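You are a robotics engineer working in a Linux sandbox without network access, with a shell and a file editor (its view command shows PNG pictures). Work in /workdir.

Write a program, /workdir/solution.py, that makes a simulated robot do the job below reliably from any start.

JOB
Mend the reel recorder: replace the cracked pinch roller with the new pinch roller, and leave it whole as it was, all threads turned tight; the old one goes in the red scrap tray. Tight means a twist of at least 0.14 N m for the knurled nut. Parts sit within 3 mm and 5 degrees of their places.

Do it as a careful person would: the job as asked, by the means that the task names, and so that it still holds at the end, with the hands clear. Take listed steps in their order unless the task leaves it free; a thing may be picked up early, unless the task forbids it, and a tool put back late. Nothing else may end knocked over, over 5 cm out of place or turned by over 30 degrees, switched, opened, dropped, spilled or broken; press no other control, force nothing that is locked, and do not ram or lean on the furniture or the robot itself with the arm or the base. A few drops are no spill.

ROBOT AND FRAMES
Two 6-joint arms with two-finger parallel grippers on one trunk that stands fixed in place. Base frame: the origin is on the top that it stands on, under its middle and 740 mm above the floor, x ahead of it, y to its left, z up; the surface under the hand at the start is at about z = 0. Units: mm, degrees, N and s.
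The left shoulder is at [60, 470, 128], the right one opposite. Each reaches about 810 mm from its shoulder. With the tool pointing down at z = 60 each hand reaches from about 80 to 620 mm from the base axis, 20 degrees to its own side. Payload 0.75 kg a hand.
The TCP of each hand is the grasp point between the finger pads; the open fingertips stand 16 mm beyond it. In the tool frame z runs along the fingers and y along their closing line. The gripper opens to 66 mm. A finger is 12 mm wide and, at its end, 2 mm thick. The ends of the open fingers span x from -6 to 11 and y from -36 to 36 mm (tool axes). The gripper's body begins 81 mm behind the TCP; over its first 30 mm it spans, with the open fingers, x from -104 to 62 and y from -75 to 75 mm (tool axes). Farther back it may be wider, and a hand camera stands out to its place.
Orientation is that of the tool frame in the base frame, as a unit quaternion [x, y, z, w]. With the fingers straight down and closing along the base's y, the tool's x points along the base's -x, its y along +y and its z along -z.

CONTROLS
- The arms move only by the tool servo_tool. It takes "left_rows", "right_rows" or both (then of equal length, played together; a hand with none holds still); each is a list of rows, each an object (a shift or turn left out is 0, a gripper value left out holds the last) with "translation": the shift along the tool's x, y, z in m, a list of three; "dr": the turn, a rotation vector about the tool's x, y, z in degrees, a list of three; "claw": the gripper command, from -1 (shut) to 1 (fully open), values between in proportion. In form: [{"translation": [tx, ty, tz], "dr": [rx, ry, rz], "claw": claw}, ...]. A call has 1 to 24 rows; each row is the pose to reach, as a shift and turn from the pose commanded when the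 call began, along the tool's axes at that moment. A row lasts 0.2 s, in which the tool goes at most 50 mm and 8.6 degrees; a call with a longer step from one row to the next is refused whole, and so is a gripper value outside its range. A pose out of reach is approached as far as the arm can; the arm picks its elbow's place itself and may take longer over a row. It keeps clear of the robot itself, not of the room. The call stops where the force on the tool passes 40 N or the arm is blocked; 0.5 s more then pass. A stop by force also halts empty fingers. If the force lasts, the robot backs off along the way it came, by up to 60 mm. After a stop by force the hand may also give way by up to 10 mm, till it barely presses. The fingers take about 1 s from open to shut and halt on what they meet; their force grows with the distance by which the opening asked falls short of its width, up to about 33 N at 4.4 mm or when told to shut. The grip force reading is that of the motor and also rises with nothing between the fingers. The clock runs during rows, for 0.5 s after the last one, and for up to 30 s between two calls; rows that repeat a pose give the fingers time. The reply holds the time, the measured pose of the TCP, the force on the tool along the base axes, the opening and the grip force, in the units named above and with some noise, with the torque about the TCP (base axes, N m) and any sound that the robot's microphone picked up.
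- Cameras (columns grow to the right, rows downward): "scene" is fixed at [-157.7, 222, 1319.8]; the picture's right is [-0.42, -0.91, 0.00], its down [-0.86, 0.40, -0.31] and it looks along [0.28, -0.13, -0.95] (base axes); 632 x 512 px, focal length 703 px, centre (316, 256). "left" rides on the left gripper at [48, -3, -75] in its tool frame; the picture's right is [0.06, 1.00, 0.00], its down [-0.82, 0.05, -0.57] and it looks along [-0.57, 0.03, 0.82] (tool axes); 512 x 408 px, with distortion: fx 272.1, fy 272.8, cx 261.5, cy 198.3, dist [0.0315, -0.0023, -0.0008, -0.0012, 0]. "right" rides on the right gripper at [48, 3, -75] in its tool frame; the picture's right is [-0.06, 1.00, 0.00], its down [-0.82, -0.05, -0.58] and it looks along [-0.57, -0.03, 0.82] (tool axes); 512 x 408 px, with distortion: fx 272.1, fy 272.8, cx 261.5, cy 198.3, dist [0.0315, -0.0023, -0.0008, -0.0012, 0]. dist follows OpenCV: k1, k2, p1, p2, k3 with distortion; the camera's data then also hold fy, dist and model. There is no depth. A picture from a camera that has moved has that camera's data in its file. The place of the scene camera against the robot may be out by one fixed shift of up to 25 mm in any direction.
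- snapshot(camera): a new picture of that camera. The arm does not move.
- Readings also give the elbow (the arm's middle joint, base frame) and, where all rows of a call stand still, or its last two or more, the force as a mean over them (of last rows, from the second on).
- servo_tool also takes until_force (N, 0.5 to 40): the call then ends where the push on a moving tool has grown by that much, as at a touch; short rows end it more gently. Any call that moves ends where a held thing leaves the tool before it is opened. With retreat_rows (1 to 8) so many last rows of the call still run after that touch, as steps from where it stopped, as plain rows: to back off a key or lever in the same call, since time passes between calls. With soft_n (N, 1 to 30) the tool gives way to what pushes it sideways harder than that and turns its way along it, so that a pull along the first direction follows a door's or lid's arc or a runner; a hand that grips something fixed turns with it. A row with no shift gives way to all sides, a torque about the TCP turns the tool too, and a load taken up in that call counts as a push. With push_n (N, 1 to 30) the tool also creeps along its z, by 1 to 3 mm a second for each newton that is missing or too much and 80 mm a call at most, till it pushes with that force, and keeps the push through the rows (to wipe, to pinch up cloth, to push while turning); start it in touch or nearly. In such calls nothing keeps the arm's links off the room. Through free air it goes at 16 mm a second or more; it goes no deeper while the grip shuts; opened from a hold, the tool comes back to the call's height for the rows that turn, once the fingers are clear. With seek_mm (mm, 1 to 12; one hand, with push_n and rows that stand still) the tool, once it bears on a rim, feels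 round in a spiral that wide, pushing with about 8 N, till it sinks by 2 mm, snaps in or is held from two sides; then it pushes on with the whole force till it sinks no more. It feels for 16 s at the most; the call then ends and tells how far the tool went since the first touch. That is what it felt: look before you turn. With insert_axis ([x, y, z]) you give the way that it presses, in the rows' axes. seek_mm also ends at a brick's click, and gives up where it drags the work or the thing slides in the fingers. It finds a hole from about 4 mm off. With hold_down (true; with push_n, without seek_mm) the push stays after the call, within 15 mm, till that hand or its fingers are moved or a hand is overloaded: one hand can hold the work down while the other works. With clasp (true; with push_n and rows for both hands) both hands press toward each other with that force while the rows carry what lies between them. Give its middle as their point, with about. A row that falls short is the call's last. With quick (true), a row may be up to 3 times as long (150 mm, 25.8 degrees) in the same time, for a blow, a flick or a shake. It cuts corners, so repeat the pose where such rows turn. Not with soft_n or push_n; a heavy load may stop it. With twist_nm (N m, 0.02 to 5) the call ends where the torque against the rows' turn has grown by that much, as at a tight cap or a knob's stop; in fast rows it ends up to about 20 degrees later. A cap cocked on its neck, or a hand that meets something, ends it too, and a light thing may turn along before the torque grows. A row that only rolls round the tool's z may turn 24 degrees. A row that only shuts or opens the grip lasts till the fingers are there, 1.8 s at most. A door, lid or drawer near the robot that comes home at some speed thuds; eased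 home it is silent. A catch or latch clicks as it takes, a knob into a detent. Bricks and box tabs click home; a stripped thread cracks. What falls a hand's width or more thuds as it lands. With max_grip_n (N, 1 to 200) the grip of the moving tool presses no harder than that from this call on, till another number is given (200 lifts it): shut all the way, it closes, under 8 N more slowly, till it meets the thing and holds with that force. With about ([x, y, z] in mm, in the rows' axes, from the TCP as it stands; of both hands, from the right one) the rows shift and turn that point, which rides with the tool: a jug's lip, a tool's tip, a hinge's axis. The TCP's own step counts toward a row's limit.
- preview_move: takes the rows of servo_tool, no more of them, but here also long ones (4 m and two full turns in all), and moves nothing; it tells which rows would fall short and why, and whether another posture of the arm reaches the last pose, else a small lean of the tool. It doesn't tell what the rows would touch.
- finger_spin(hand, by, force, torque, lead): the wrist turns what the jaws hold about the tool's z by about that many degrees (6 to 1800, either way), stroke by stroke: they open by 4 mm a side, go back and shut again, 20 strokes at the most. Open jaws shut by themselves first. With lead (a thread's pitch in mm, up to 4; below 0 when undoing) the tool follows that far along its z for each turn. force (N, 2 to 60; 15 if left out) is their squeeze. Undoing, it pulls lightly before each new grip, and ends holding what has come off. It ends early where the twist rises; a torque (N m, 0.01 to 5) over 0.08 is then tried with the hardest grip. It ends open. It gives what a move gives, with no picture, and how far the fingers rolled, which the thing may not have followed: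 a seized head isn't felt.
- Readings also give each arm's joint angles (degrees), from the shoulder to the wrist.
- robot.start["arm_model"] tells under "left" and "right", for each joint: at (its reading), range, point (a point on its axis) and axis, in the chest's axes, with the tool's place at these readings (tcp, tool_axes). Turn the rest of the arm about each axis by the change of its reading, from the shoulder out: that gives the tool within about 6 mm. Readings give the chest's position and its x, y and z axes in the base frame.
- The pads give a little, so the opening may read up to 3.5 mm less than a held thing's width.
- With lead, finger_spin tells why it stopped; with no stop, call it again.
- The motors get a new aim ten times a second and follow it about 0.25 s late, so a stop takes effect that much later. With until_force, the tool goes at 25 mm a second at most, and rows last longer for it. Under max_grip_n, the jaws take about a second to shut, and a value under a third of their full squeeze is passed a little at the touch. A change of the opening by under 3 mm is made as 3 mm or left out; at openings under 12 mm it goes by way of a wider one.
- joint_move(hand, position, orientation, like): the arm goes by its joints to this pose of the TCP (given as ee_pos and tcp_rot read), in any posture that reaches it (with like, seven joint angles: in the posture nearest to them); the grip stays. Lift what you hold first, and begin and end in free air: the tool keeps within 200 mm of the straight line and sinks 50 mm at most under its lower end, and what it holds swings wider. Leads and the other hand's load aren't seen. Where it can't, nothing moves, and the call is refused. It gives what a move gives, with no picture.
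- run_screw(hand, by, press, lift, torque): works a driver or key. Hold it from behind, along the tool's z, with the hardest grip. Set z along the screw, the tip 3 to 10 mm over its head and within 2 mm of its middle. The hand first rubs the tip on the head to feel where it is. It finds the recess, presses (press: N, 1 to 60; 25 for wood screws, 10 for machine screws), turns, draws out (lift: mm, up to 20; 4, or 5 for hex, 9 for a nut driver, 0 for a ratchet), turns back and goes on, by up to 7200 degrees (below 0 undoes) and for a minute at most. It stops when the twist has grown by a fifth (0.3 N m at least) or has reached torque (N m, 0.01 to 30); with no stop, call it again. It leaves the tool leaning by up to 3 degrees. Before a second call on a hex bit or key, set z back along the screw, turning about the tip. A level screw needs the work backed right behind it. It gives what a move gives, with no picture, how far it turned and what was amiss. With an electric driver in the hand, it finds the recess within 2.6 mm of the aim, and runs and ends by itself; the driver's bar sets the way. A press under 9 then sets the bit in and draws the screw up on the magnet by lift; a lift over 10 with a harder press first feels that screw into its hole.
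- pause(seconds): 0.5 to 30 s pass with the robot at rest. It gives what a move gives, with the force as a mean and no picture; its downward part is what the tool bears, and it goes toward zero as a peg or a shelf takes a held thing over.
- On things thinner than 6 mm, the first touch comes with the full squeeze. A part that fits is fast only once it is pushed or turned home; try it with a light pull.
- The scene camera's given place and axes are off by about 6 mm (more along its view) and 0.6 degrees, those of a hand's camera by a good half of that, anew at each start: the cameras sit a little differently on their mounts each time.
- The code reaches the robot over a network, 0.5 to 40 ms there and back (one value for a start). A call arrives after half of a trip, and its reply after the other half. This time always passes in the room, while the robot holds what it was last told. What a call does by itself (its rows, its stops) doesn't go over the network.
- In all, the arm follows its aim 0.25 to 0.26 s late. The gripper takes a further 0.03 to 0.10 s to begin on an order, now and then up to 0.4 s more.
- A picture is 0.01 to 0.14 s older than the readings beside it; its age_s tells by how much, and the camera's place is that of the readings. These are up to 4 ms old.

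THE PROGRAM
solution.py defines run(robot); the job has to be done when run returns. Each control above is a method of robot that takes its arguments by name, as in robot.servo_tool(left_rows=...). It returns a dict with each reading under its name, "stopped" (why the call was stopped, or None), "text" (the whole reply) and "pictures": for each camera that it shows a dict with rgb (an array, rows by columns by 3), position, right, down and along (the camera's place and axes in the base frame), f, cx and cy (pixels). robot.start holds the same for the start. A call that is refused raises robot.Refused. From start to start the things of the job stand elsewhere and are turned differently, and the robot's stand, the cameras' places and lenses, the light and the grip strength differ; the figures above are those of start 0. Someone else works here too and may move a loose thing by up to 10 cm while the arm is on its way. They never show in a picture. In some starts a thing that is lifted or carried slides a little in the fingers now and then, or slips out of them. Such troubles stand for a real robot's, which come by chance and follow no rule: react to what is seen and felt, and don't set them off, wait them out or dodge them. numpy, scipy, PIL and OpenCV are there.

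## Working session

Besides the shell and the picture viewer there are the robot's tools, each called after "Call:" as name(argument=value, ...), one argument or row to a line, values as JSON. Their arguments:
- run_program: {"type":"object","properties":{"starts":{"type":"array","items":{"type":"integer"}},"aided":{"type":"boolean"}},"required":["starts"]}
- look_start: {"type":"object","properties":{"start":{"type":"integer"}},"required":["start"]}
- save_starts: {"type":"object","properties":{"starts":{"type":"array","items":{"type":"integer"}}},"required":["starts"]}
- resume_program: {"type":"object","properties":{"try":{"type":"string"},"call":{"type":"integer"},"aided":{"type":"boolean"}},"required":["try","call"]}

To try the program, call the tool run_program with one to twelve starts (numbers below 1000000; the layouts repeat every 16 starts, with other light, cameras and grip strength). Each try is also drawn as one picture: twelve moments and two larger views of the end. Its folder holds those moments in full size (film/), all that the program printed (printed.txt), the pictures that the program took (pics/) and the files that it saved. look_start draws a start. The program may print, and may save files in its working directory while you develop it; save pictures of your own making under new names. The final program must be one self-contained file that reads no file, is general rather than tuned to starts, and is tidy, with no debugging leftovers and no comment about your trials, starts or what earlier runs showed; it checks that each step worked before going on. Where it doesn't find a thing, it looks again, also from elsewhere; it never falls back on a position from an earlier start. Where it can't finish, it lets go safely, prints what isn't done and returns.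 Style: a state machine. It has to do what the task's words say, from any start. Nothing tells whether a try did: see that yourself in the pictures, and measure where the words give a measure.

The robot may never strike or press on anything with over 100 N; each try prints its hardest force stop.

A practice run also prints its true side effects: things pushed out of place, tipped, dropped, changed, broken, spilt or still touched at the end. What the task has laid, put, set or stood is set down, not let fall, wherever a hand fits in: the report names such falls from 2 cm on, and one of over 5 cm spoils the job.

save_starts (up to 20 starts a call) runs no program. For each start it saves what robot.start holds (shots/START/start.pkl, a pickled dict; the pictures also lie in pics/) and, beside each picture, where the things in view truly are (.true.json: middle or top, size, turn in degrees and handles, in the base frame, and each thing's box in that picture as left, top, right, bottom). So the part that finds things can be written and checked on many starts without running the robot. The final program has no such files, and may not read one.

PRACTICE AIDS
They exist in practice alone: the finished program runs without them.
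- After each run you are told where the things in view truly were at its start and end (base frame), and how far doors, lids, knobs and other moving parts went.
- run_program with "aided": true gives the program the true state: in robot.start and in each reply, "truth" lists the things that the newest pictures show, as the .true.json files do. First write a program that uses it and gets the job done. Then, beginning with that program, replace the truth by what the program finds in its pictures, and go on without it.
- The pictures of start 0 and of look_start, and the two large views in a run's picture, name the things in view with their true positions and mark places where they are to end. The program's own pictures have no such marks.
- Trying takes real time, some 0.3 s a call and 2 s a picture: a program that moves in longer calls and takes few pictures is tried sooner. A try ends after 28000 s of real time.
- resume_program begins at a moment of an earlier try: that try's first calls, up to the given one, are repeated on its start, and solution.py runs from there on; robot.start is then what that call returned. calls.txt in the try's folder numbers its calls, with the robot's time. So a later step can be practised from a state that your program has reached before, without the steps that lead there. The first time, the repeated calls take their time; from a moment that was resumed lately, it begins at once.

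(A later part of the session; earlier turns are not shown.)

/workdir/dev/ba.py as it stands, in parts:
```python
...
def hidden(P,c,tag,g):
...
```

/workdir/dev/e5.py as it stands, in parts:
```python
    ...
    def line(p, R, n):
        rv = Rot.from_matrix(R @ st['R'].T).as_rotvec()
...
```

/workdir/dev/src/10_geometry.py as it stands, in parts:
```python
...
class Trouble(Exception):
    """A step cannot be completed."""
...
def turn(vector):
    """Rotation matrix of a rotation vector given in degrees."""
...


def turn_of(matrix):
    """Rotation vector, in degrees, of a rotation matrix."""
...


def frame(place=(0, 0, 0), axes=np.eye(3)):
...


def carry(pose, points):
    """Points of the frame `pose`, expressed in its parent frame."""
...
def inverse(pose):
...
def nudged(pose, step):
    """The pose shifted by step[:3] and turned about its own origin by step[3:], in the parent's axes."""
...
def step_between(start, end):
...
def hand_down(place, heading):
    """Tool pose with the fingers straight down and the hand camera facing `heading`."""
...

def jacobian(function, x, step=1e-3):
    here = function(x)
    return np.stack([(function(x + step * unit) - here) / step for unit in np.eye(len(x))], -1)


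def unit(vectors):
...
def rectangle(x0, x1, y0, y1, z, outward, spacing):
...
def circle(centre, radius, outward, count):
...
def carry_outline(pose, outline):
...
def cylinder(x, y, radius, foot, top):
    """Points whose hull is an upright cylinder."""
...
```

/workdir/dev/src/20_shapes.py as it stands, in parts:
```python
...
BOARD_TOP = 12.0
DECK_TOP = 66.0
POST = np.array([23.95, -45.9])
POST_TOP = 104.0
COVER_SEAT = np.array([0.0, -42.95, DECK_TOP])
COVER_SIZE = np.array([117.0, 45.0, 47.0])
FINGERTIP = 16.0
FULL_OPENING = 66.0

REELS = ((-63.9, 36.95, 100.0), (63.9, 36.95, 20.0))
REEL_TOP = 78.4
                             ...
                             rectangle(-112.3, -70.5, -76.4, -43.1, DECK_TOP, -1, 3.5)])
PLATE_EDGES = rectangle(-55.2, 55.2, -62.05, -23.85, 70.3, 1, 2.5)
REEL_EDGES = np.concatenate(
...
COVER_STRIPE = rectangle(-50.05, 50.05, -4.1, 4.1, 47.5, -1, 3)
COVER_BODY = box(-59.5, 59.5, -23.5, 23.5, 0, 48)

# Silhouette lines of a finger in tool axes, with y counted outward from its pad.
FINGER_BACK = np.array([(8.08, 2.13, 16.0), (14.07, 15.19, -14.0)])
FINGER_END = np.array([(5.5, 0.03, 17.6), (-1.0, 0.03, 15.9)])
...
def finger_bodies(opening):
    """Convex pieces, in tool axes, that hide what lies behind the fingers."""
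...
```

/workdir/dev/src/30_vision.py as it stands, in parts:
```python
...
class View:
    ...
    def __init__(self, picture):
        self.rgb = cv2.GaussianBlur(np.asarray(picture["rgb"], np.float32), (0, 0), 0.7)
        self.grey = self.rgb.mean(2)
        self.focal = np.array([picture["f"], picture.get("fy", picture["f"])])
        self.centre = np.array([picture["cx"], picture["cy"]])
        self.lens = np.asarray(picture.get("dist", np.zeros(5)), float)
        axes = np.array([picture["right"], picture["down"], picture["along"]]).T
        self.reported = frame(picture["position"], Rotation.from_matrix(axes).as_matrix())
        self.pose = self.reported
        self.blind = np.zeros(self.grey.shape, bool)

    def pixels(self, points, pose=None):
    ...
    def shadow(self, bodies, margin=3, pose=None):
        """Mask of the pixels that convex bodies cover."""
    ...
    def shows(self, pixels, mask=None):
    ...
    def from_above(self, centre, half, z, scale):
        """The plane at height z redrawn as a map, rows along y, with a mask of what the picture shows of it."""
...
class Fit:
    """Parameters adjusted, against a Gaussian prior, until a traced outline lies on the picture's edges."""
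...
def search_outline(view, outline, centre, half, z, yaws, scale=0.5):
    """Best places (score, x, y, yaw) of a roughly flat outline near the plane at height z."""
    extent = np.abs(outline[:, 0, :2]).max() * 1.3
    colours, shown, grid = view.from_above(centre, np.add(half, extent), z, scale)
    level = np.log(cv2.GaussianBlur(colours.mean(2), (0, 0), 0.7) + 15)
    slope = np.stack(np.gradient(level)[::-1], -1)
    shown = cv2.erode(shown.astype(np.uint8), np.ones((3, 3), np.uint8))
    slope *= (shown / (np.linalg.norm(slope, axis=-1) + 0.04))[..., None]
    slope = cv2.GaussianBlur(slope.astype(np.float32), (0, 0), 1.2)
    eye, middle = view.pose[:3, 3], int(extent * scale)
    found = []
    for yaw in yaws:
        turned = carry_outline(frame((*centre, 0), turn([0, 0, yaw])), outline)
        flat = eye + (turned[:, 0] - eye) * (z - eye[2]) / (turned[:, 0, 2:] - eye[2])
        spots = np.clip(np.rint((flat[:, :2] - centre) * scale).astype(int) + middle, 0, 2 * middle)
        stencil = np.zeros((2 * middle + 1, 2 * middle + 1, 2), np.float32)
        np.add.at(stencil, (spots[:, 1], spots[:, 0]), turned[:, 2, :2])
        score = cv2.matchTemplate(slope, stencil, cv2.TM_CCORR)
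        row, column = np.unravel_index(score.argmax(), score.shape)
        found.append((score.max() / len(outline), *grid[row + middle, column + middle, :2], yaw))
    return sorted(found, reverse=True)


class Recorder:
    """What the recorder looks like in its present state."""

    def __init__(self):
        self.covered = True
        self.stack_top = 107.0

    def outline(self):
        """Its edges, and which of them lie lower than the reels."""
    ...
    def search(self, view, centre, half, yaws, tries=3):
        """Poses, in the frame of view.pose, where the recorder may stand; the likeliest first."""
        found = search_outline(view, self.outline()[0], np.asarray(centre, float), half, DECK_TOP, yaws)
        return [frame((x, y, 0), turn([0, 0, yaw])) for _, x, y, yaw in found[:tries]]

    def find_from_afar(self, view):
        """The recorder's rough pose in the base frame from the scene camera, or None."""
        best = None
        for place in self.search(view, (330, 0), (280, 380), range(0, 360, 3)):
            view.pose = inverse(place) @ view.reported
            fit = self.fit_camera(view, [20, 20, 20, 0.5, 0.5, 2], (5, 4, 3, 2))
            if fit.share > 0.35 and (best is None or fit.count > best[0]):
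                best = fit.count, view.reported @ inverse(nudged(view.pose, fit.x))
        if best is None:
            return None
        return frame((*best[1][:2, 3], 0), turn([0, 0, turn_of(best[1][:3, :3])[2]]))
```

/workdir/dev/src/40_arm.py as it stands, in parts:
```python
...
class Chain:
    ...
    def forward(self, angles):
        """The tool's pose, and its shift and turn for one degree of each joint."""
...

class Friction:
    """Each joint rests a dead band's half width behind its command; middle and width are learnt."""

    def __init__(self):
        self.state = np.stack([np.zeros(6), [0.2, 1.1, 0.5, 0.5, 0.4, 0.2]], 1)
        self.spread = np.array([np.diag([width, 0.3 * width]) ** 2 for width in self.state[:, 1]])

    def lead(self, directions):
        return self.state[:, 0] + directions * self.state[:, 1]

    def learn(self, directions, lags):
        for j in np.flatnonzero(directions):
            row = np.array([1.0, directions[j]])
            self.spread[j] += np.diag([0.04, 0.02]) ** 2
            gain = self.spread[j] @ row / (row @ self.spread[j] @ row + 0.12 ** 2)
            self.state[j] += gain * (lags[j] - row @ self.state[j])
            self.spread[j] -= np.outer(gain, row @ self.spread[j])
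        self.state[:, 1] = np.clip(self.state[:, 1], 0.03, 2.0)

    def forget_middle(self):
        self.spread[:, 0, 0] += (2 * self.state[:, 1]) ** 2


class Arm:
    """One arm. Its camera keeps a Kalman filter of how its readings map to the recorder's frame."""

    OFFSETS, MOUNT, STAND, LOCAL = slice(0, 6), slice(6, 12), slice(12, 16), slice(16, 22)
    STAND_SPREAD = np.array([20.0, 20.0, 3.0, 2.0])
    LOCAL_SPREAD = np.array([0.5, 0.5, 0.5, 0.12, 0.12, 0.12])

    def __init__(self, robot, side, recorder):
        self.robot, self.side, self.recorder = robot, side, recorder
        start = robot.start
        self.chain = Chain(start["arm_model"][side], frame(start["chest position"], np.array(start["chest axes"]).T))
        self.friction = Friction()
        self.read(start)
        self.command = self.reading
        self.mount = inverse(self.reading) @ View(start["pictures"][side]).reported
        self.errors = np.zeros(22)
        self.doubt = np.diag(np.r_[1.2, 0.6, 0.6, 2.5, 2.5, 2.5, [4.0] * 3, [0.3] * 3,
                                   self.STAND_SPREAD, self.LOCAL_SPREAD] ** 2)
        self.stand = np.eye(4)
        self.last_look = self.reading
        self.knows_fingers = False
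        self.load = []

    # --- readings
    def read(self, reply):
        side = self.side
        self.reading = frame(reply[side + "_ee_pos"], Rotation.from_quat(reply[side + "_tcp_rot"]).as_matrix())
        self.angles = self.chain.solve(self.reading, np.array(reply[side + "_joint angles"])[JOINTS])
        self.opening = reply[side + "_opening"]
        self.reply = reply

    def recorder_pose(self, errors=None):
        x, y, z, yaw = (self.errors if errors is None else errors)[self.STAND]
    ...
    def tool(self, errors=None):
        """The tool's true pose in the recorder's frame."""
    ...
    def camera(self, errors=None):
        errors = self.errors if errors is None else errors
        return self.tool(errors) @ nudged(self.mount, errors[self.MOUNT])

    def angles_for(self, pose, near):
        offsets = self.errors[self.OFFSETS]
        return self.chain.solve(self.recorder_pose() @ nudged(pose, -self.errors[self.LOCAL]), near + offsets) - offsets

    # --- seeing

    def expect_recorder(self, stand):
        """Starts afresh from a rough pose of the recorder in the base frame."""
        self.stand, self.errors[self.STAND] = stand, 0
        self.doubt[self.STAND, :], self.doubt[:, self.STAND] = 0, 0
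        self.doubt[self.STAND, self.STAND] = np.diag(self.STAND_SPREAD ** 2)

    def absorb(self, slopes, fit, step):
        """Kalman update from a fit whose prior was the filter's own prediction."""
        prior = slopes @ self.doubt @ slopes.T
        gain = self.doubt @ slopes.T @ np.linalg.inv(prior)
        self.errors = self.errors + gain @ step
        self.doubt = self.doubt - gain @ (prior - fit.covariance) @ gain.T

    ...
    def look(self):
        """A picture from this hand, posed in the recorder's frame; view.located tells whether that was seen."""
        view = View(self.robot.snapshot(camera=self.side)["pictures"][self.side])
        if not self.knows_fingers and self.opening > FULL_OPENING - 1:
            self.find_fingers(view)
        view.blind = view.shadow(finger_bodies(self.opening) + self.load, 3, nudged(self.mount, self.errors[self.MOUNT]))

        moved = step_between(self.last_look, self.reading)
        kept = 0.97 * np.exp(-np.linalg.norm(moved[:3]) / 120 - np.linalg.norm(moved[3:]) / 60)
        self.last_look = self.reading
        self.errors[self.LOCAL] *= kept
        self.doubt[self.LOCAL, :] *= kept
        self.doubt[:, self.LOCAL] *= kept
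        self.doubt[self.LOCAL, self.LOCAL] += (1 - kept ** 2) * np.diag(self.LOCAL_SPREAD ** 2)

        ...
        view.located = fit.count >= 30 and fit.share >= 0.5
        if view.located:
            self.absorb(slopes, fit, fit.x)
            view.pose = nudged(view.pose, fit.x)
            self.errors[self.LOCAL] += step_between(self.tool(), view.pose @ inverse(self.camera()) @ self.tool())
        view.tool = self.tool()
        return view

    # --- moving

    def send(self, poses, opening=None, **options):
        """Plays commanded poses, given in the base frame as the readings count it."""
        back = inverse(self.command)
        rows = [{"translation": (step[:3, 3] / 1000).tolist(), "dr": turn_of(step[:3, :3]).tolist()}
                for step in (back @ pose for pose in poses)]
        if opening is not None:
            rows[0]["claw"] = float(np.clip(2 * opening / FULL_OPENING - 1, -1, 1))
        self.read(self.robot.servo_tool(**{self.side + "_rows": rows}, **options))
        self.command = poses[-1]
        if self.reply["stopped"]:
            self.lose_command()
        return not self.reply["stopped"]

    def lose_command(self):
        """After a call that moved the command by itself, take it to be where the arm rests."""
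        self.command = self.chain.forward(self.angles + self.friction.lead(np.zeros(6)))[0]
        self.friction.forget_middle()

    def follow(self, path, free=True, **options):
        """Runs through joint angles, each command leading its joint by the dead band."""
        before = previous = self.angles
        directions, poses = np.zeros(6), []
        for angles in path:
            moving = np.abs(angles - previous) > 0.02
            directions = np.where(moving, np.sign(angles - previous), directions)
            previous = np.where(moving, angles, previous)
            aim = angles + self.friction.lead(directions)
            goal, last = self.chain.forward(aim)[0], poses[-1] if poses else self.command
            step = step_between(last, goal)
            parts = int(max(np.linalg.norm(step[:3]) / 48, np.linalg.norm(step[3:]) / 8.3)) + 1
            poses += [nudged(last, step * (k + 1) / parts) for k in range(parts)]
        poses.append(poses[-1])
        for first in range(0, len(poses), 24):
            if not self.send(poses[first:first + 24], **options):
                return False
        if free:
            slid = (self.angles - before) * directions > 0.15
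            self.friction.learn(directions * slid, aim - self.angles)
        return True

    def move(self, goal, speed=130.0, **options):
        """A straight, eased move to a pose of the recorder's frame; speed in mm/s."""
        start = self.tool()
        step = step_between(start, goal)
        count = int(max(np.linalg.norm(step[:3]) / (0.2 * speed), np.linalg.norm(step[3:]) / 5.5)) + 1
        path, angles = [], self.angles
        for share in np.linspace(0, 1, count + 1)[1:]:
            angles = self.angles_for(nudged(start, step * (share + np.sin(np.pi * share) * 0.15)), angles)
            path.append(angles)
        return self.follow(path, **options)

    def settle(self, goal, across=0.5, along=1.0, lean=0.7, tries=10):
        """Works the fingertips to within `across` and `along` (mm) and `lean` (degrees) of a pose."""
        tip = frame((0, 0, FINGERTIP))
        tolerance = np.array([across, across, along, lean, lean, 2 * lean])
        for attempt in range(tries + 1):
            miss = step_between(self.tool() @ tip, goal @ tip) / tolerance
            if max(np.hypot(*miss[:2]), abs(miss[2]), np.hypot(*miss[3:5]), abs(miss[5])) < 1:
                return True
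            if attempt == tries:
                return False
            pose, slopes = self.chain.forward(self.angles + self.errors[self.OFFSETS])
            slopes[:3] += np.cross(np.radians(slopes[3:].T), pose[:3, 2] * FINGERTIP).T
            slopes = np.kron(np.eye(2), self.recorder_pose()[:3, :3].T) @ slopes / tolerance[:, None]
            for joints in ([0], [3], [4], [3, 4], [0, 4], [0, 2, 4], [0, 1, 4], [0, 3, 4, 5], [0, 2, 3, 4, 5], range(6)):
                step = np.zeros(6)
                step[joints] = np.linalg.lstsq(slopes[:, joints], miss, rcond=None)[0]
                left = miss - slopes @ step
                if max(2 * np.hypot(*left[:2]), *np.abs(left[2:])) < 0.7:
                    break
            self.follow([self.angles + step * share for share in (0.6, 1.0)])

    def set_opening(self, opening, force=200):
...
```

```bash
cd /workdir/dev; cp -r src src_old
python - <<'EOF'
import re
p='src/10_geometry.py'; s=open(p).read()
s=s.replace('''def jacobian(''','''def tips_at(place, heading):
    return hand_down(np.add(place, (0, 0, FINGERTIP)), heading)


def raised(pose, rise):
    return nudged(pose, np.array([0, 0, rise, 0, 0, 0]))


def upright(place, yaw=0.0):
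    return frame(place, turn([0, 0, yaw]))


def yaw_of(pose):
    return np.degrees(np.arctan2(pose[1, 0], pose[0, 0]))


def lean_of(pose):
    return np.degrees(np.arccos(min(abs(pose[2, 2]), 1.0)))


def wrapped(angle, period=360):
    return (angle + period / 2) % period - period / 2


def apart(a, b):
    """Distance between two places, seen from above."""
    return np.hypot(a[0] - b[0], a[1] - b[1])


def jacobian(''')
open(p,'w').write(s)

p='src/20_shapes.py'; s=open(p).read()
s=s.replace('''POST_TOP = 104.0
''','''POST_TOP = 104.0
ROLLER_SEAT, WASHER_SEAT, NUT_SEAT = 74.0, 87.0, 95.6
THREAD_START = 101.7
PITCH = 1.0
''').replace('''COVER_SIZE = np.array([117.0, 45.0, 47.0])
''','''TRAY_FLOOR, TRAY_RIM = 16.0, 32.0
PLATE_TOP = 70.3
''').replace("-23.85, 70.3,","-23.85, PLATE_TOP,")
s=s.replace('''
# Silhouette lines''','''
# Blocks are rounded rectangles seen from above: (x, y, half length, half width, rounding, top).
BOARD_BLOCK = (0, 18, 300, 125, 0, BOARD_TOP)
RECORDER_BLOCKS = ([(0, 0, 128, 98, 0, DECK_TOP), (0, -43, 55.2, 19.1, 0, PLATE_TOP), (-31.5, -36, 17.5, 8, 0, 83),
                    (24, -30, 0, 0, 3, 90), (*POST, 0, 0, 3, POST_TOP)]
                   + [(x, y, 0, 0, radius, top) for x, y, _ in REELS for radius, top in ((52, REEL_TOP), (9, 87))])
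TRAY_BLOCKS = [(0, 0, 50, 40, 0, TRAY_FLOOR), (48, 0, 2, 40, 0, TRAY_RIM), (-48, 0, 2, 40, 0, TRAY_RIM),
               (0, 38, 50, 2, 0, TRAY_RIM), (0, -38, 50, 2, 0, TRAY_RIM)]

# Silhouette lines''')
s=s.rstrip('\n')+'''


def hand_points(opening):
    """Points, in tool axes, that cover the underside of the hand."""
    finger = [(x, opening / 2 + y, FINGERTIP - rise) for rise in range(0, 55, 6)
              for x in np.linspace(-2 - 0.36 * rise, 8 + 0.22 * rise, 3) for y in (0, 2 + 0.44 * rise)]
    finger += [(x, opening / 2 + y, -39) for x in (-27, -10, 7, 24) for y in (14, 28, 42)]
    body = [(x, y, -81) for x in np.linspace(-104, 62, 12) for y in np.linspace(0, 75, 6)]
    camera = [(x, y, -60) for x in (40, 58, 76) for y in (0, 12, 24)]
    half = np.array(finger + body + camera)
    return np.concatenate([half, half * [1, -1, 1]])


'''
open(p,'w').write(s)

p='src/30_vision.py'; s=open(p).read()
s=s.replace('''        self.blind = np.zeros(self.grey.shape, bool)
''','''        self.fingers = self.blind = np.zeros(self.grey.shape, bool)
''')
s=s.replace('''class Recorder:''','''def search_rings(view, radii, centre, half, z, count, scale=1.5):
    """Best middles (x, y) of concentric circular edges, of any contrast, in the plane at height z."""
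    colours, shown, grid = view.from_above(centre, (half, half), z, scale)
    down, right = np.gradient(cv2.GaussianBlur(np.log(colours + 25), (0, 0), 0.8), axis=(0, 1))
    doubled = np.mean((right + 1j * down) ** 2, -1)
    doubled *= shown / (np.abs(doubled) + 0.012 ** 2)
    span = np.arange(-int(max(radii) * scale) - 3, int(max(radii) * scale) + 4)
    offsets = span[None] + 1j * span[:, None]
    rings = [np.exp(-0.5 * ((np.abs(offsets) - radius * scale) / 0.7) ** 2) for radius in radii]
    stencil = sum(ring / ring.sum() for ring in rings) * np.exp(2j * np.angle(offsets)) / len(rings)
    score = cv2.filter2D(doubled.real, -1, stencil.real) + cv2.filter2D(doubled.imag, -1, stencil.imag)
    peaks = (score == cv2.dilate(score, np.ones((9, 9)))) & (score > 0.25)
    return grid[peaks][np.argsort(-score[peaks])[:count], :2]


class Recorder:''')
s=s.replace('''        return [frame((x, y, 0), turn([0, 0, yaw])) for''','''        return [upright((x, y, 0), yaw) for''')
s=s.replace('''turned = carry_outline(frame((*centre, 0), turn([0, 0, yaw])), outline)''','''turned = carry_outline(upright((*centre, 0), yaw), outline)''')
s=s.replace('''    def find_from_afar(self, view):
        """The recorder's rough pose in the base frame from the scene camera, or None."""''','''    def find_from_afar(self, view, lean=0.5):
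        """The recorder's rough pose in the base frame, or None; the camera's axes are good to `lean` degrees."""''')
s=s.replace("[20, 20, 20, 0.5, 0.5, 2], (5, 4, 3, 2))","[20, 20, 20, lean, lean, 2], (10, 7, 5, 4, 3, 2) if lean > 1 else (5, 4, 3, 2))")
s=s.replace('''        if best is None:
            return None
        return frame((*best[1][:2, 3], 0), turn([0, 0, turn_of(best[1][:3, :3])[2]]))''','''        return None if best is None else upright((*best[1][:2, 3], 0), yaw_of(best[1]))''')
open(p,'w').write(s.rstrip('\n')+'\n\n')
EOF
cat > src/35_parts.py <<'EOF'

# ---------------------------------------------------------------- the loose things

LYING = [3, 3, 0.4, 0.3, 0.3, 4]
TILTED = [3, 3, 3, 6, 6, 4]
ON_POST = [0.3, 0.3, 2.5, 0.3, 0.3, 1]


class Part:
    """A piece of the recorder. Its pose has the origin in the middle of its foot."""

    def __init__(self, name, width, height, grip_level, squeeze, seat):
        self.name, self.width, self.height = name, width, height
        self.grip_level, self.squeeze, self.seat = grip_level, squeeze, np.array(seat)
        self.pose = frame(seat)
        self.mounted, self.known = True, True
        self.holder, self.held = None, None

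    @property
    def place(self):
        return (self.holder.tool() @ self.held if self.holder else self.pose)[:3, 3]

    def grasp(self, heading, rise=0.0):
        return tips_at(self.pose[:3, 3] + [0, 0, self.grip_level + rise], heading)

    def hand_for(self, place, heading):
        """The tool pose that holds the part upright with its foot at a place."""
        hand = inverse(self.held)
        return upright(place, heading + 180 - yaw_of(hand)) @ hand

    def fills(self, opening):
        return self.width - 6 < opening < self.width + 1.5

    def fit(self, view, pose, spread, reaches, hidden=()):
        """Fits the part's edges near a pose; the result has .pose and tells by .good whether the part is there."""
        mask = view.fingers | view.shadow(hidden, 2)
        at_foot = self.edges[:, 0, 2] < self.height / 2

        def trace(x):
            return view.trace(carry_outline(nudged(pose, x), self.edges))

        def visible(x, pixels):
            edges = carry_outline(nudged(pose, x), self.edges)
            facing = np.sum(edges[:, 2] * unit(view.pose[:3, 3] - edges[:, 0]), 1) > 0.05
            return view.shows(pixels, mask) & (facing | ~at_foot)

        fit = Fit(view, trace, visible, np.zeros(6), spread, reaches, signed=False)
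        fit.pose = nudged(pose, fit.x)
        fit.good = fit.count >= 35 and fit.share >= 0.5 and self.has_its_colours(view, fit.pose, mask)
        return fit

    def colour_at(self, view, pose, points, mask):
        """The median colour of the part at some of its points, or None where they are hidden."""
        pixels = view.pixels(carry(pose, points))
        shown = view.shows(pixels, mask)
        return np.median(view.colours(pixels[shown]), 0) + 4 if shown.sum() >= 4 else None

    def fit_in_hand(self, view):
        """Fits the held part, which the pads keep centred and square along their closing line."""
        axes = np.kron(np.eye(2), view.tool[:3, :3])
        spread = axes @ np.diag(np.square([1.5, 0.3, 2.5, 0.3, 3.0, 0.3])) @ axes.T
        pose = view.tool @ self.held
        fit = self.fit(view, pose, spread, (3, 2, 2), self.hidden_at(pose))
        if not fit.good or fit.share < 0.65:
            others = [self.fit(view, raised(pose, -drop), spread, (7, 5, 3, 2, 2), self.hidden_at(pose))
                      for drop in (-3, 0, 3, 6, 9)]
            fit = max([fit] + others, key=lambda other: (other.good, other.count - 8 * (other is not fit)))
        return fit

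    def hidden_at(self, pose):
        return []

    def find(self, view, bench, reach):
        """Looks for the part where it should be, then within `reach` mm of there; keeps what it finds."""
        fits = self.fits_at_home(view)
        if not self.mounted and not any(fit.good and fit.share > 0.7 for fit in fits):
            fits.append(self.fit(view, self.pose, LYING, (5, 3, 2)))
            if not (fits[-1].good and fits[-1].share > 0.7):
                for level in bench.levels(self):
                    fits += [self.fit(view, pose, LYING, (4, 3, 2)) for pose in self.candidates(view, reach, level)
                             if abs(bench.surface(pose[:2, 3], self) - level) < 3]
        fits = [fit for fit in fits if fit.good and not bench.taken(fit.pose[:3, 3], self)]
        if fits:
            self.settle_at(max(fits, key=lambda fit: fit.share * min(fit.count, 80)).pose)
        self.known = bool(fits)
        return self.known


class Disc(Part):
    """A round part with a bore, which sits on the post."""

    def __init__(self, name, radius, inner, height, grip_level, squeeze, seat):
        super().__init__(name, 2 * radius, height, grip_level, squeeze, (*POST, seat))
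        self.radii = (radius, inner)
        self.edges = np.concatenate([circle((0, 0, height), radius, 1, 48), circle((0, 0, height), inner, 1, 32),
                                     circle((0, 0, 0), radius, 1, 48)])
        self.body = cylinder(0, 0, radius + 0.5, 0, height)
        self.foot = np.vstack([circle((0, 0, 0), radius, 1, 8)[:, 0], np.zeros(3)])
        self.block = (0, 0, 0, 0, radius, height)

    def hidden_at(self, pose):
        top = pose[2, 3] + self.height
        return [cylinder(*POST, 3.2, top, POST_TOP)] if apart(pose[:3, 3], POST) < 3 and top < POST_TOP else []

    def fits_at_home(self, view):
        if apart(self.pose[:3, 3], POST) > 25:
            return []
        levels = [self.pose[2, 3]] if self.mounted and self.known else np.arange(self.seat[2], POST_TOP + 1, 3.5)
        poses = [frame((*POST, level)) for level in levels]
        return [self.fit(view, pose, ON_POST, (4, 3, 2), self.hidden_at(pose)) for pose in poses]

    def candidates(self, view, reach, level):
        middles = search_rings(view, self.radii, self.pose[:2, 3], reach, level + self.height, 6)
        return [frame((x, y, level)) for x, y in middles]

    def settle_at(self, pose):
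        self.mounted = apart(pose[:3, 3], POST) < 2 and self.seat[2] - 3 < pose[2, 3] < POST_TOP + 1
        self.pose = frame((*POST, pose[2, 3])) if self.mounted else frame(pose[:3, 3])

    def has_its_colours(self, view, pose, mask):
        hub, rim = (self.colour_at(view, pose, circle((0, 0, self.height), radius, 1, 24)[:, 0], mask)
                    for radius in (4.8, 8.3))
        return hub is not None and rim is not None and self.looks_like(hub, rim)

    def looks_like(self, hub, rim):
        """Nut and washer are of one pale colour all over."""
        return warmth(rim) < 0.25 and abs(warmth(hub) - warmth(rim)) < 0.12


def warmth(colour):
    return (colour[0] - colour[2]) / (colour[0] + colour[2])


class NewRoller(Disc):
    def looks_like(self, hub, rim):
        """Black rubber round a brass hub."""
        return warmth(hub) > 0.3 and warmth(rim) < warmth(hub) - 0.2 and rim[0] < 0.65 * hub[0]


class CrackedRoller(Disc):
    def looks_like(self, hub, rim):
        """Brown rubber round a brass hub."""
        return warmth(hub) > 0.3 and warmth(rim) > 0.2 and rim[0] > 0.5 * hub[0]


class Cover(Part):
    """The black head cover, with a light stripe along its top."""

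    def __init__(self):
        super().__init__("head cover", 45.0, 47.0, 27.0, 200, COVER_SEAT)
        self.edges = np.concatenate([rectangle(-50.05, 50.05, -4.1, 4.1, 47.5, 1, 2.5),
                                     rectangle(-58.5, 58.5, -22.5, 22.5, 47, 1, 3)])
        self.body = COVER_BODY
        self.foot = np.array([(x, y, 0) for x in np.linspace(-58.5, 58.5, 9) for y in np.linspace(-22.5, 22.5, 4)])
        self.block = (0, 0, 58.5, 22.5, 0, 47)

    def fits_at_home(self, view):
        if apart(self.pose[:3, 3], self.seat) > 30:
            return []
        rises = (0,) if self.mounted and self.known else (0, 6)
        return [self.fit(view, frame(self.seat + [0, 0, rise]), [1.5, 1.5, 2, 1, 1, 1], (7, 5, 3, 2)) for rise in rises]

    def candidates(self, view, reach, level):
        stripe = carry_outline(frame((0, 0, level)), COVER_STRIPE)
        yaws = yaw_of(self.pose) + np.arange(-88, 90, 4)
        found = search_outline(view, stripe, self.pose[:2, 3], (reach, reach), level + self.height, yaws, 0.7)
        return [upright((x, y, level), yaw) for _, x, y, yaw in found[:3]]

    def settle_at(self, pose):
        self.mounted = apart(pose[:3, 3], self.seat) < 5 and pose[2, 3] < self.seat[2] + 10
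        self.pose = upright(pose[:3, 3], yaw_of(pose))

    def has_its_colours(self, view, pose, mask):
        along = np.linspace(-45, 45, 16)
        stripe, top = (self.colour_at(view, pose, [(x, y, self.height) for x in along for y in across], mask)
                       for across in ((0,), (-8, 8)))
        return stripe is not None and top is not None and stripe.mean() > 1.15 * top.mean()


class Tray:
    """The red scrap tray."""

    name = "red scrap tray"

    def __init__(self, hint):
        self.pose, self.known = frame(hint), False

    def find(self, view, bench, reach):
        """Lays its rectangle over as much red, and as little else, as the picture allows."""
        scale, size = 0.5, 67
        colours, shown, grid = view.from_above(self.pose[:2, 3], (reach + size,) * 2, TRAY_RIM - 2, scale)
        red, green, blue = np.moveaxis(colours, -1, 0)
        is_red = (red - green > 0.25 * red + 8) & (green - blue < 0.22 * (red - green))
        shown &= np.any(np.abs(grid[..., :2]) > (128, 98), -1)
        evidence = (np.where(is_red, 1.0, -0.7) * shown).astype(np.float32)
        reluctance = 0.02 * np.linalg.norm(grid[..., :2] - self.pose[:2, 3], axis=-1)
        span = np.arange(-size, size + 1, 1 / scale)
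        offsets = np.stack(np.broadcast_arrays(span[None], span[:, None], 0.0), -1)
        found = []
        for change in range(-90, 90, 5):
            yaw = yaw_of(self.pose) + change
            stencil = np.all(np.abs(offsets @ turn([0, 0, yaw]))[..., :2] < (50.5, 40.5), -1).astype(np.float32)
            score = cv2.filter2D(evidence, -1, stencil, borderType=cv2.BORDER_CONSTANT) - reluctance
            found.append(((score.max() - 0.2 * abs(change)) / stencil.sum(), *grid.reshape(-1, 3)[score.argmax(), :2], yaw))
        self.score, x, y, yaw = max(found)
        self.known = self.score > 0.35
        if self.known:
            self.pose = upright((x, y, 0), yaw)
        return self.known

EOF
python - <<'EOF'
p='src/40_arm.py'; s=open(p).read()
a=s.index('class Friction:'); b=s.index('class Arm:')
s=s[:a]+'''class Friction:
    """Each joint rests off its command by its sag and by a dead band; both are refined as the arm moves."""

    def __init__(self):
        self.state = np.zeros((6, 2))
        self.spread = np.array([np.diag([doubt, doubt]) ** 2 for doubt in (0.04, 0.15, 0.1, 0.06, 0.06, 0.05)])

    def lead(self, lever, directions):
        """Degrees by which commands must lead the joints, with the hand `lever` mm out from the shoulder."""
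        sag = np.array([0, 0.35 - 0.0036 * lever, -0.5, 0.05, 0.06, 0]) + self.state[:, 0]
        band = np.array([0.17, 0.3 + 0.0019 * lever, 0.48, 0.2, 0.21, 0.19]) + self.state[:, 1]
        return sag + directions * band

    def learn(self, directions, misses):
        for j in np.flatnonzero(directions):
            row = np.array([1.0, directions[j]])
            self.spread[j] += np.diag([0.02, 0.01]) ** 2
            gain = self.spread[j] @ row / (row @ self.spread[j] @ row + 0.25 ** 2)
            self.state[j] += gain * np.clip(misses[j], -0.6, 0.6)
            self.spread[j] -= np.outer(gain, row @ self.spread[j])


'''+s[b:]
s=s.replace('''    LOCAL_SPREAD = np.array([0.5, 0.5, 0.5, 0.12, 0.12, 0.12])
''','''    LOCAL_SPREAD = np.array([0.5, 0.5, 0.5, 0.12, 0.12, 0.12])
    HAND_LENGTH, FULL_STRETCH = 199.7, 596.0
''')
s=s.replace('''        start = robot.start
''','''        self.sign = 1 if side == "right" else -1
        self.easy_heading = 90 + 90 * self.sign
        self.headings = 90 + 30 * self.sign + np.arange(-90, 91, 15)
        self.heard = ""
        start = robot.start
''')
s=s.replace('''        self.knows_fingers = False
        self.load = []
''','''        self.knows_fingers = self.knows_recorder = self.parked = False
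        self.part = None
''')
s=s.replace('''        self.reply = reply

''','''        self.twist = -self.reading[:3, 2] @ reply[side + "_wrist_torque"]
        self.heard += " ".join(line for line in reply["text"].splitlines() if line.startswith("heard"))
        self.reply = reply

''')
s=s.replace('''    # --- seeing
''','''    def from_shoulder(self, pose):
        """The way from the shoulder to the wrist for a tool pose."""
        shoulder = carry(inverse(self.recorder_pose()), self.chain.points[1])
        return pose[:3, 3] - self.HAND_LENGTH * pose[:3, 2] - shoulder

    def stretch(self, pose):
        """The share of its reach that the arm needs for a pose."""
        return np.linalg.norm(self.from_shoulder(pose)) / self.FULL_STRETCH

    def within_reach(self, pose):
        """The pose, drawn level toward the shoulder as far as is needed."""
        way = self.from_shoulder(pose)
        excess = np.hypot(*way[:2]) - np.sqrt(self.FULL_STRETCH ** 2 - way[2] ** 2)
        return nudged(pose, np.r_[-max(excess, 0) * unit(way[:2]), 0, 0, 0, 0])

    def underside(self, opening=None):
        """Points, in tool axes, under the hand and what it holds."""
        points = hand_points(self.opening if opening is None else opening)
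        return np.vstack([points, carry(self.part.held, self.part.foot)]) if self.part else points

    # --- seeing
''')
s=s.replace('''    def absorb(self''','''    def allow_for_sliding(self, distance):
        """The recorder stands loose on its board, so any touch may have shifted it."""
        self.doubt[self.STAND, self.STAND] += np.diag([distance, distance, 0, 0.4 * distance]) ** 2

    def absorb(self''')
s=s.replace('''        view.blind = view.shadow(finger_bodies(self.opening) + self.load, 3, nudged(self.mount, self.errors[self.MOUNT]))
''','''        mount = nudged(self.mount, self.errors[self.MOUNT])
        view.fingers = view.blind = view.shadow(finger_bodies(self.opening), 3, mount)
        if self.part:
            view.blind = view.fingers | view.shadow([carry(self.part.held, self.part.body)], 5, mount)
''')
a=s.index('    # --- moving')
s=s[:a]+'''    # --- moving

    def aim(self, angles, directions=0):
        """The pose to command, as the readings count it, for the joints to stop at these angles."""
        pose = self.chain.forward(angles)[0]
        lever = apart(pose[:3, 3], self.chain.points[1])
        return self.chain.forward(angles + self.friction.lead(lever, directions))[0]

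    def resume_command(self):
        """Sets the command outright to one that holds the arm where it is, as is needed after any stop."""
        pose = self.aim(self.angles)
        try:
            self.read(self.robot.joint_move(hand=self.side, position=pose[:3, 3].tolist(),
                                            orientation=Rotation.from_matrix(pose[:3, :3]).as_quat().tolist(),
                                            like=list(self.reply[self.side + "_joint angles"])))
            self.command = pose
        except self.robot.Refused:
            self.command = self.reading

    def send(self, poses, opening=None, may_stop=False, **options):
        """Plays commanded poses; tells whether they ran to their end."""
        steps, last = [], self.command
        for pose in poses:
            step = step_between(last, pose)
            parts = int(max(np.linalg.norm(step[:3]) / 48, np.hypot(*step[3:5]) / 5, abs(step[5]) / 6.5)) + 1
            steps += [pose] if options.get("rolling") else [nudged(last, step * (k + 1) / parts) for k in range(parts)]
            last = pose
        options.pop("rolling", None)
        for first in range(0, len(steps), 24):
            chunk = steps[first:first + 24]
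            rows = [{"translation": (step[:3, 3] / 1000).tolist(), "dr": turn_of(step[:3, :3]).tolist()}
                    for step in inverse(self.command) @ np.array(chunk)]
            if opening is not None:
                rows[0]["claw"] = float(np.clip(2 * opening / FULL_OPENING - 1, -1, 1))
            self.read(self.robot.servo_tool(**{self.side + "_rows": rows}, **options))
            self.command, reason = chunk[-1], self.reply["stopped"]
            if reason:
                self.resume_command()
                if not may_stop:
                    raise Trouble(f"the {self.side} arm was stopped ({reason})")
                return False
        return True

    def follow(self, path, free=True):
        """Runs through joint angles, each command leading its joint by the dead band."""
        turned_at = previous = self.angles
        directions, poses = np.zeros(6), []
        for angles in path:
            moving = np.abs(angles - previous) > 0.02
            turning = moving & (np.sign(angles - previous) != directions)
            turned_at = np.where(turning, previous, turned_at)
            directions = np.where(moving, np.sign(angles - previous), directions)
            previous = np.where(moving, angles, previous)
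            poses.append(self.aim(angles, directions))
        self.send(poses + poses[-1:])
        if free:
            self.friction.learn(directions * (np.abs(path[-1] - turned_at) > 0.8), path[-1] - self.angles)

    def run_through(self, poses, free=True):
        """Passes poses of the recorder's frame, five a second; free=False where the hand may touch something."""
        path = [self.angles]
        for pose in poses:
            path.append(self.angles_for(self.within_reach(pose), path[-1]))
        self.follow(path[1:], free)

    def move(self, goal, speed=120.0, free=True):
        """A straight, eased move; speed in mm/s."""
        start = self.tool()
        step = step_between(start, goal)
        count = int(max(np.linalg.norm(step[:3]) / (0.2 * speed), np.linalg.norm(step[3:]) / 4.4)) + 1
        shares = np.linspace(0, 1, count + 1)[1:]
        self.run_through([nudged(start, step * (share + 0.15 * np.sin(np.pi * share))) for share in shares], free)

    def settle(self, goal, across=0.5, along=1.0, lean=0.7, tries=12):
        """Works the fingertips to within `across` and `along` (mm) and `lean` (degrees) of a pose."""
        tip = frame((0, 0, FINGERTIP))
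        for attempt in range(tries + 1):
            tolerance = np.array([across, across, along, lean, lean, 1.5 * lean]) * (1 + 0.06 * attempt)
            miss = step_between(self.tool() @ tip, goal @ tip) / tolerance
            if max(np.hypot(*miss[:2]), abs(miss[2]), np.hypot(*miss[3:5]), abs(miss[5])) < 1:
                return True
            if attempt == tries:
                return False
            pose, slopes = self.chain.forward(self.angles + self.errors[self.OFFSETS])
            slopes[:3] += np.cross(np.radians(slopes[3:].T), pose[:3, 2] * FINGERTIP).T
            slopes = np.kron(np.eye(2), self.recorder_pose()[:3, :3].T) @ slopes / tolerance[:, None]
            for joints in ([0], [3], [4], [5], [3, 4], [0, 4], [0, 2, 4], [0, 1, 4], [0, 3, 4, 5], [0, 2, 3, 4, 5], range(6)):
                step = np.zeros(6)
                step[joints] = np.linalg.lstsq(slopes[:, joints], miss, rcond=None)[0]
                left = miss - slopes @ step
                if max(2 * np.hypot(*left[:2]), *np.abs(left[2:])) < 0.7:
                    break
            self.follow([self.angles + step * share for share in (0.6, 1.0)], free=False)

    def relax(self):
        """Takes away any push that the arm still exerts."""
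        self.send([self.aim(self.angles)])

    def push(self, depth, hold=2, may_stop=False):
        """Carries the command on along the fingers; the soft arm turns that into about a newton a millimetre."""
        goal = self.command @ frame((0, 0, depth))
        return self.send([self.command @ frame((0, 0, depth / 2))] + [goal] * hold, may_stop=may_stop)

    def roll(self, degrees, depth=0.0, hold=1, **options):
        """Rolls the wrist alone, clockwise from above, while the command goes `depth` further down."""
        count = int(abs(degrees) / 18.1) + 1
        shares = np.r_[np.linspace(0, 1, count + 1)[1:], np.ones(hold)]
        poses = [self.command @ frame((0, 0, depth * share), turn([0, 0, degrees * share])) for share in shares]
        return self.send(poses, rolling=True, **options)

    def set_opening(self, opening, force=200):
        self.send([self.command], opening=opening, max_grip_n=force)

'''
open(p,'w').write(s)
EOF
cat > src/50_bench.py <<'EOF'

# ---------------------------------------------------------------- the bench

class Bench:
    """Everything on the table, as a map of heights."""

    def __init__(self):
        self.recorder = Recorder()
        self.cover = Cover()
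        self.nut = Disc("knurled nut", 12.2, 3.2, 11.0, 2.0, 200, NUT_SEAT)
        self.washer = Disc("dust washer", 10.5, 3.2, 8.0, 1.8, 20, WASHER_SEAT)
        self.cracked = CrackedRoller("cracked pinch roller", 12.0, 6.0, 13.0, 2.5, 22, ROLLER_SEAT)
        self.new = NewRoller("new pinch roller", 12.0, 6.0, 13.0, 2.5, 22, ROLLER_SEAT)
        self.parts = [self.cover, self.nut, self.washer, self.cracked, self.new]
        # The search for these two begins in the middle of the board's free ends.
        self.new.pose, self.new.mounted, self.new.known = frame((-215, 0, BOARD_TOP)), False, False
        self.tray = Tray((215, 0, 0))

    def update_recorder(self):
        self.recorder.covered = self.cover.mounted
        tops = [part.pose[2, 3] + part.height for part in self.parts[1:] if part.mounted]
        self.recorder.stack_top = max(tops, default=ROLLER_SEAT)

    def blocks(self, without=None):
        blocks = [(np.eye(4), block) for block in [BOARD_BLOCK] + RECORDER_BLOCKS]
        blocks += [(self.tray.pose, block) for block in TRAY_BLOCKS if self.tray.known]
        return blocks + [(part.pose, part.block) for part in self.parts
                         if part is not without and not part.holder and (part.known or part.mounted)]

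    def heights(self, points, margin=0.0, without=None):
        """The top of what stands at, or within `margin` of, each point."""
        points, tops = np.asarray(points, float)[..., :2], 0.0
        for pose, (x, y, half_x, half_y, rounding, top) in self.blocks(without):
            local = (points - pose[:2, 3]) @ pose[:2, :2] - (x, y)
            outside = np.linalg.norm(np.maximum(np.abs(local) - (half_x, half_y), 0), axis=-1)
            tops = np.maximum(tops, (outside <= rounding + margin) * (pose[2, 3] + top))
        return tops

    def surface(self, place, part):
        return float(self.heights(place, 0, part))

    def levels(self, part):
        """The heights on which a part may lie."""
        return [BOARD_TOP, 0.0, DECK_TOP, TRAY_FLOOR, PLATE_TOP, REEL_TOP]

    def taken(self, place, part):
        """Whether another part is known to be at this very place."""
        return any(other is not part and other.known and not other.holder and apart(place, other.place) < 8
                   and abs(place[2] - other.place[2]) < 5 and isinstance(other, Disc) == isinstance(part, Disc)
                   for other in self.parts)

    def gap(self, pose, underside, margin, without=None):
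        """The least height of a hand's underside over what is beneath it."""
        points = carry(pose, underside)
        return np.min(points[:, 2] - self.heights(points, margin, without))

    def way_in(self, arm, part):
        """Heading and opening with which the fingers best get round a loose part."""
        if part is self.cover:
            return arm.easy_heading + yaw_of(part.pose), FULL_OPENING
        if part.mounted:
            return 90, part.width + 16
        pole = inverse(arm.recorder_pose())[:2, 3]
        ways = []
        for opening, price in ((part.width + 16, 0), (part.width + 7, 3)):
            underside = hand_points(opening)
            for heading in arm.headings:
                pose = part.grasp(heading)
                room = max([margin for margin in (0, 2, 4, 7, 10) if self.gap(pose, underside, margin, part) > 0], default=-9)
                if np.linalg.norm(carry(pose, underside)[:, :2] - pole, axis=1).min() > 35:
                    ways.append((room - price - abs(heading - arm.easy_heading) / 200, heading, opening))
        if not ways or max(ways)[0] < -5:
            raise Trouble(f"the fingers cannot get at the {part.name}")
        return max(ways)[1:]

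    def free_spot(self, part, arms, wish):
        """The nearest place to `wish` where a part can lie flat, with room for the first arm's open fingers."""
        heading = arms[0].easy_heading
        footprint = part.foot[:, :2]
        underside = hand_points(min(part.width + 21, FULL_OPENING))
        spots = [(x, y) for x in range(-280, 281, 10) for y in range(-80, 121, 10)]
        for margin in (12, 6, 3):
            for spot in sorted(spots, key=lambda spot: apart(spot, wish)):
                level = self.surface(spot, part)
                pose = tips_at((*spot, level + part.grip_level), heading)
                if (level in (BOARD_TOP, DECK_TOP) and apart(spot, wish) < 160
                        and all(arm.stretch(raised(pose, 50)) < 1 for arm in arms)
                        and np.all(self.heights(footprint * 1.15 + spot, 0, part) == level)
                        and np.all(self.heights(footprint + spot, margin, part) == level)
                        and self.gap(pose, underside, margin, part) > 0):
                    return np.array([*spot, level])
        raise Trouble(f"there is no free place for the {part.name}")

EOF
```

```text
(no output)
```

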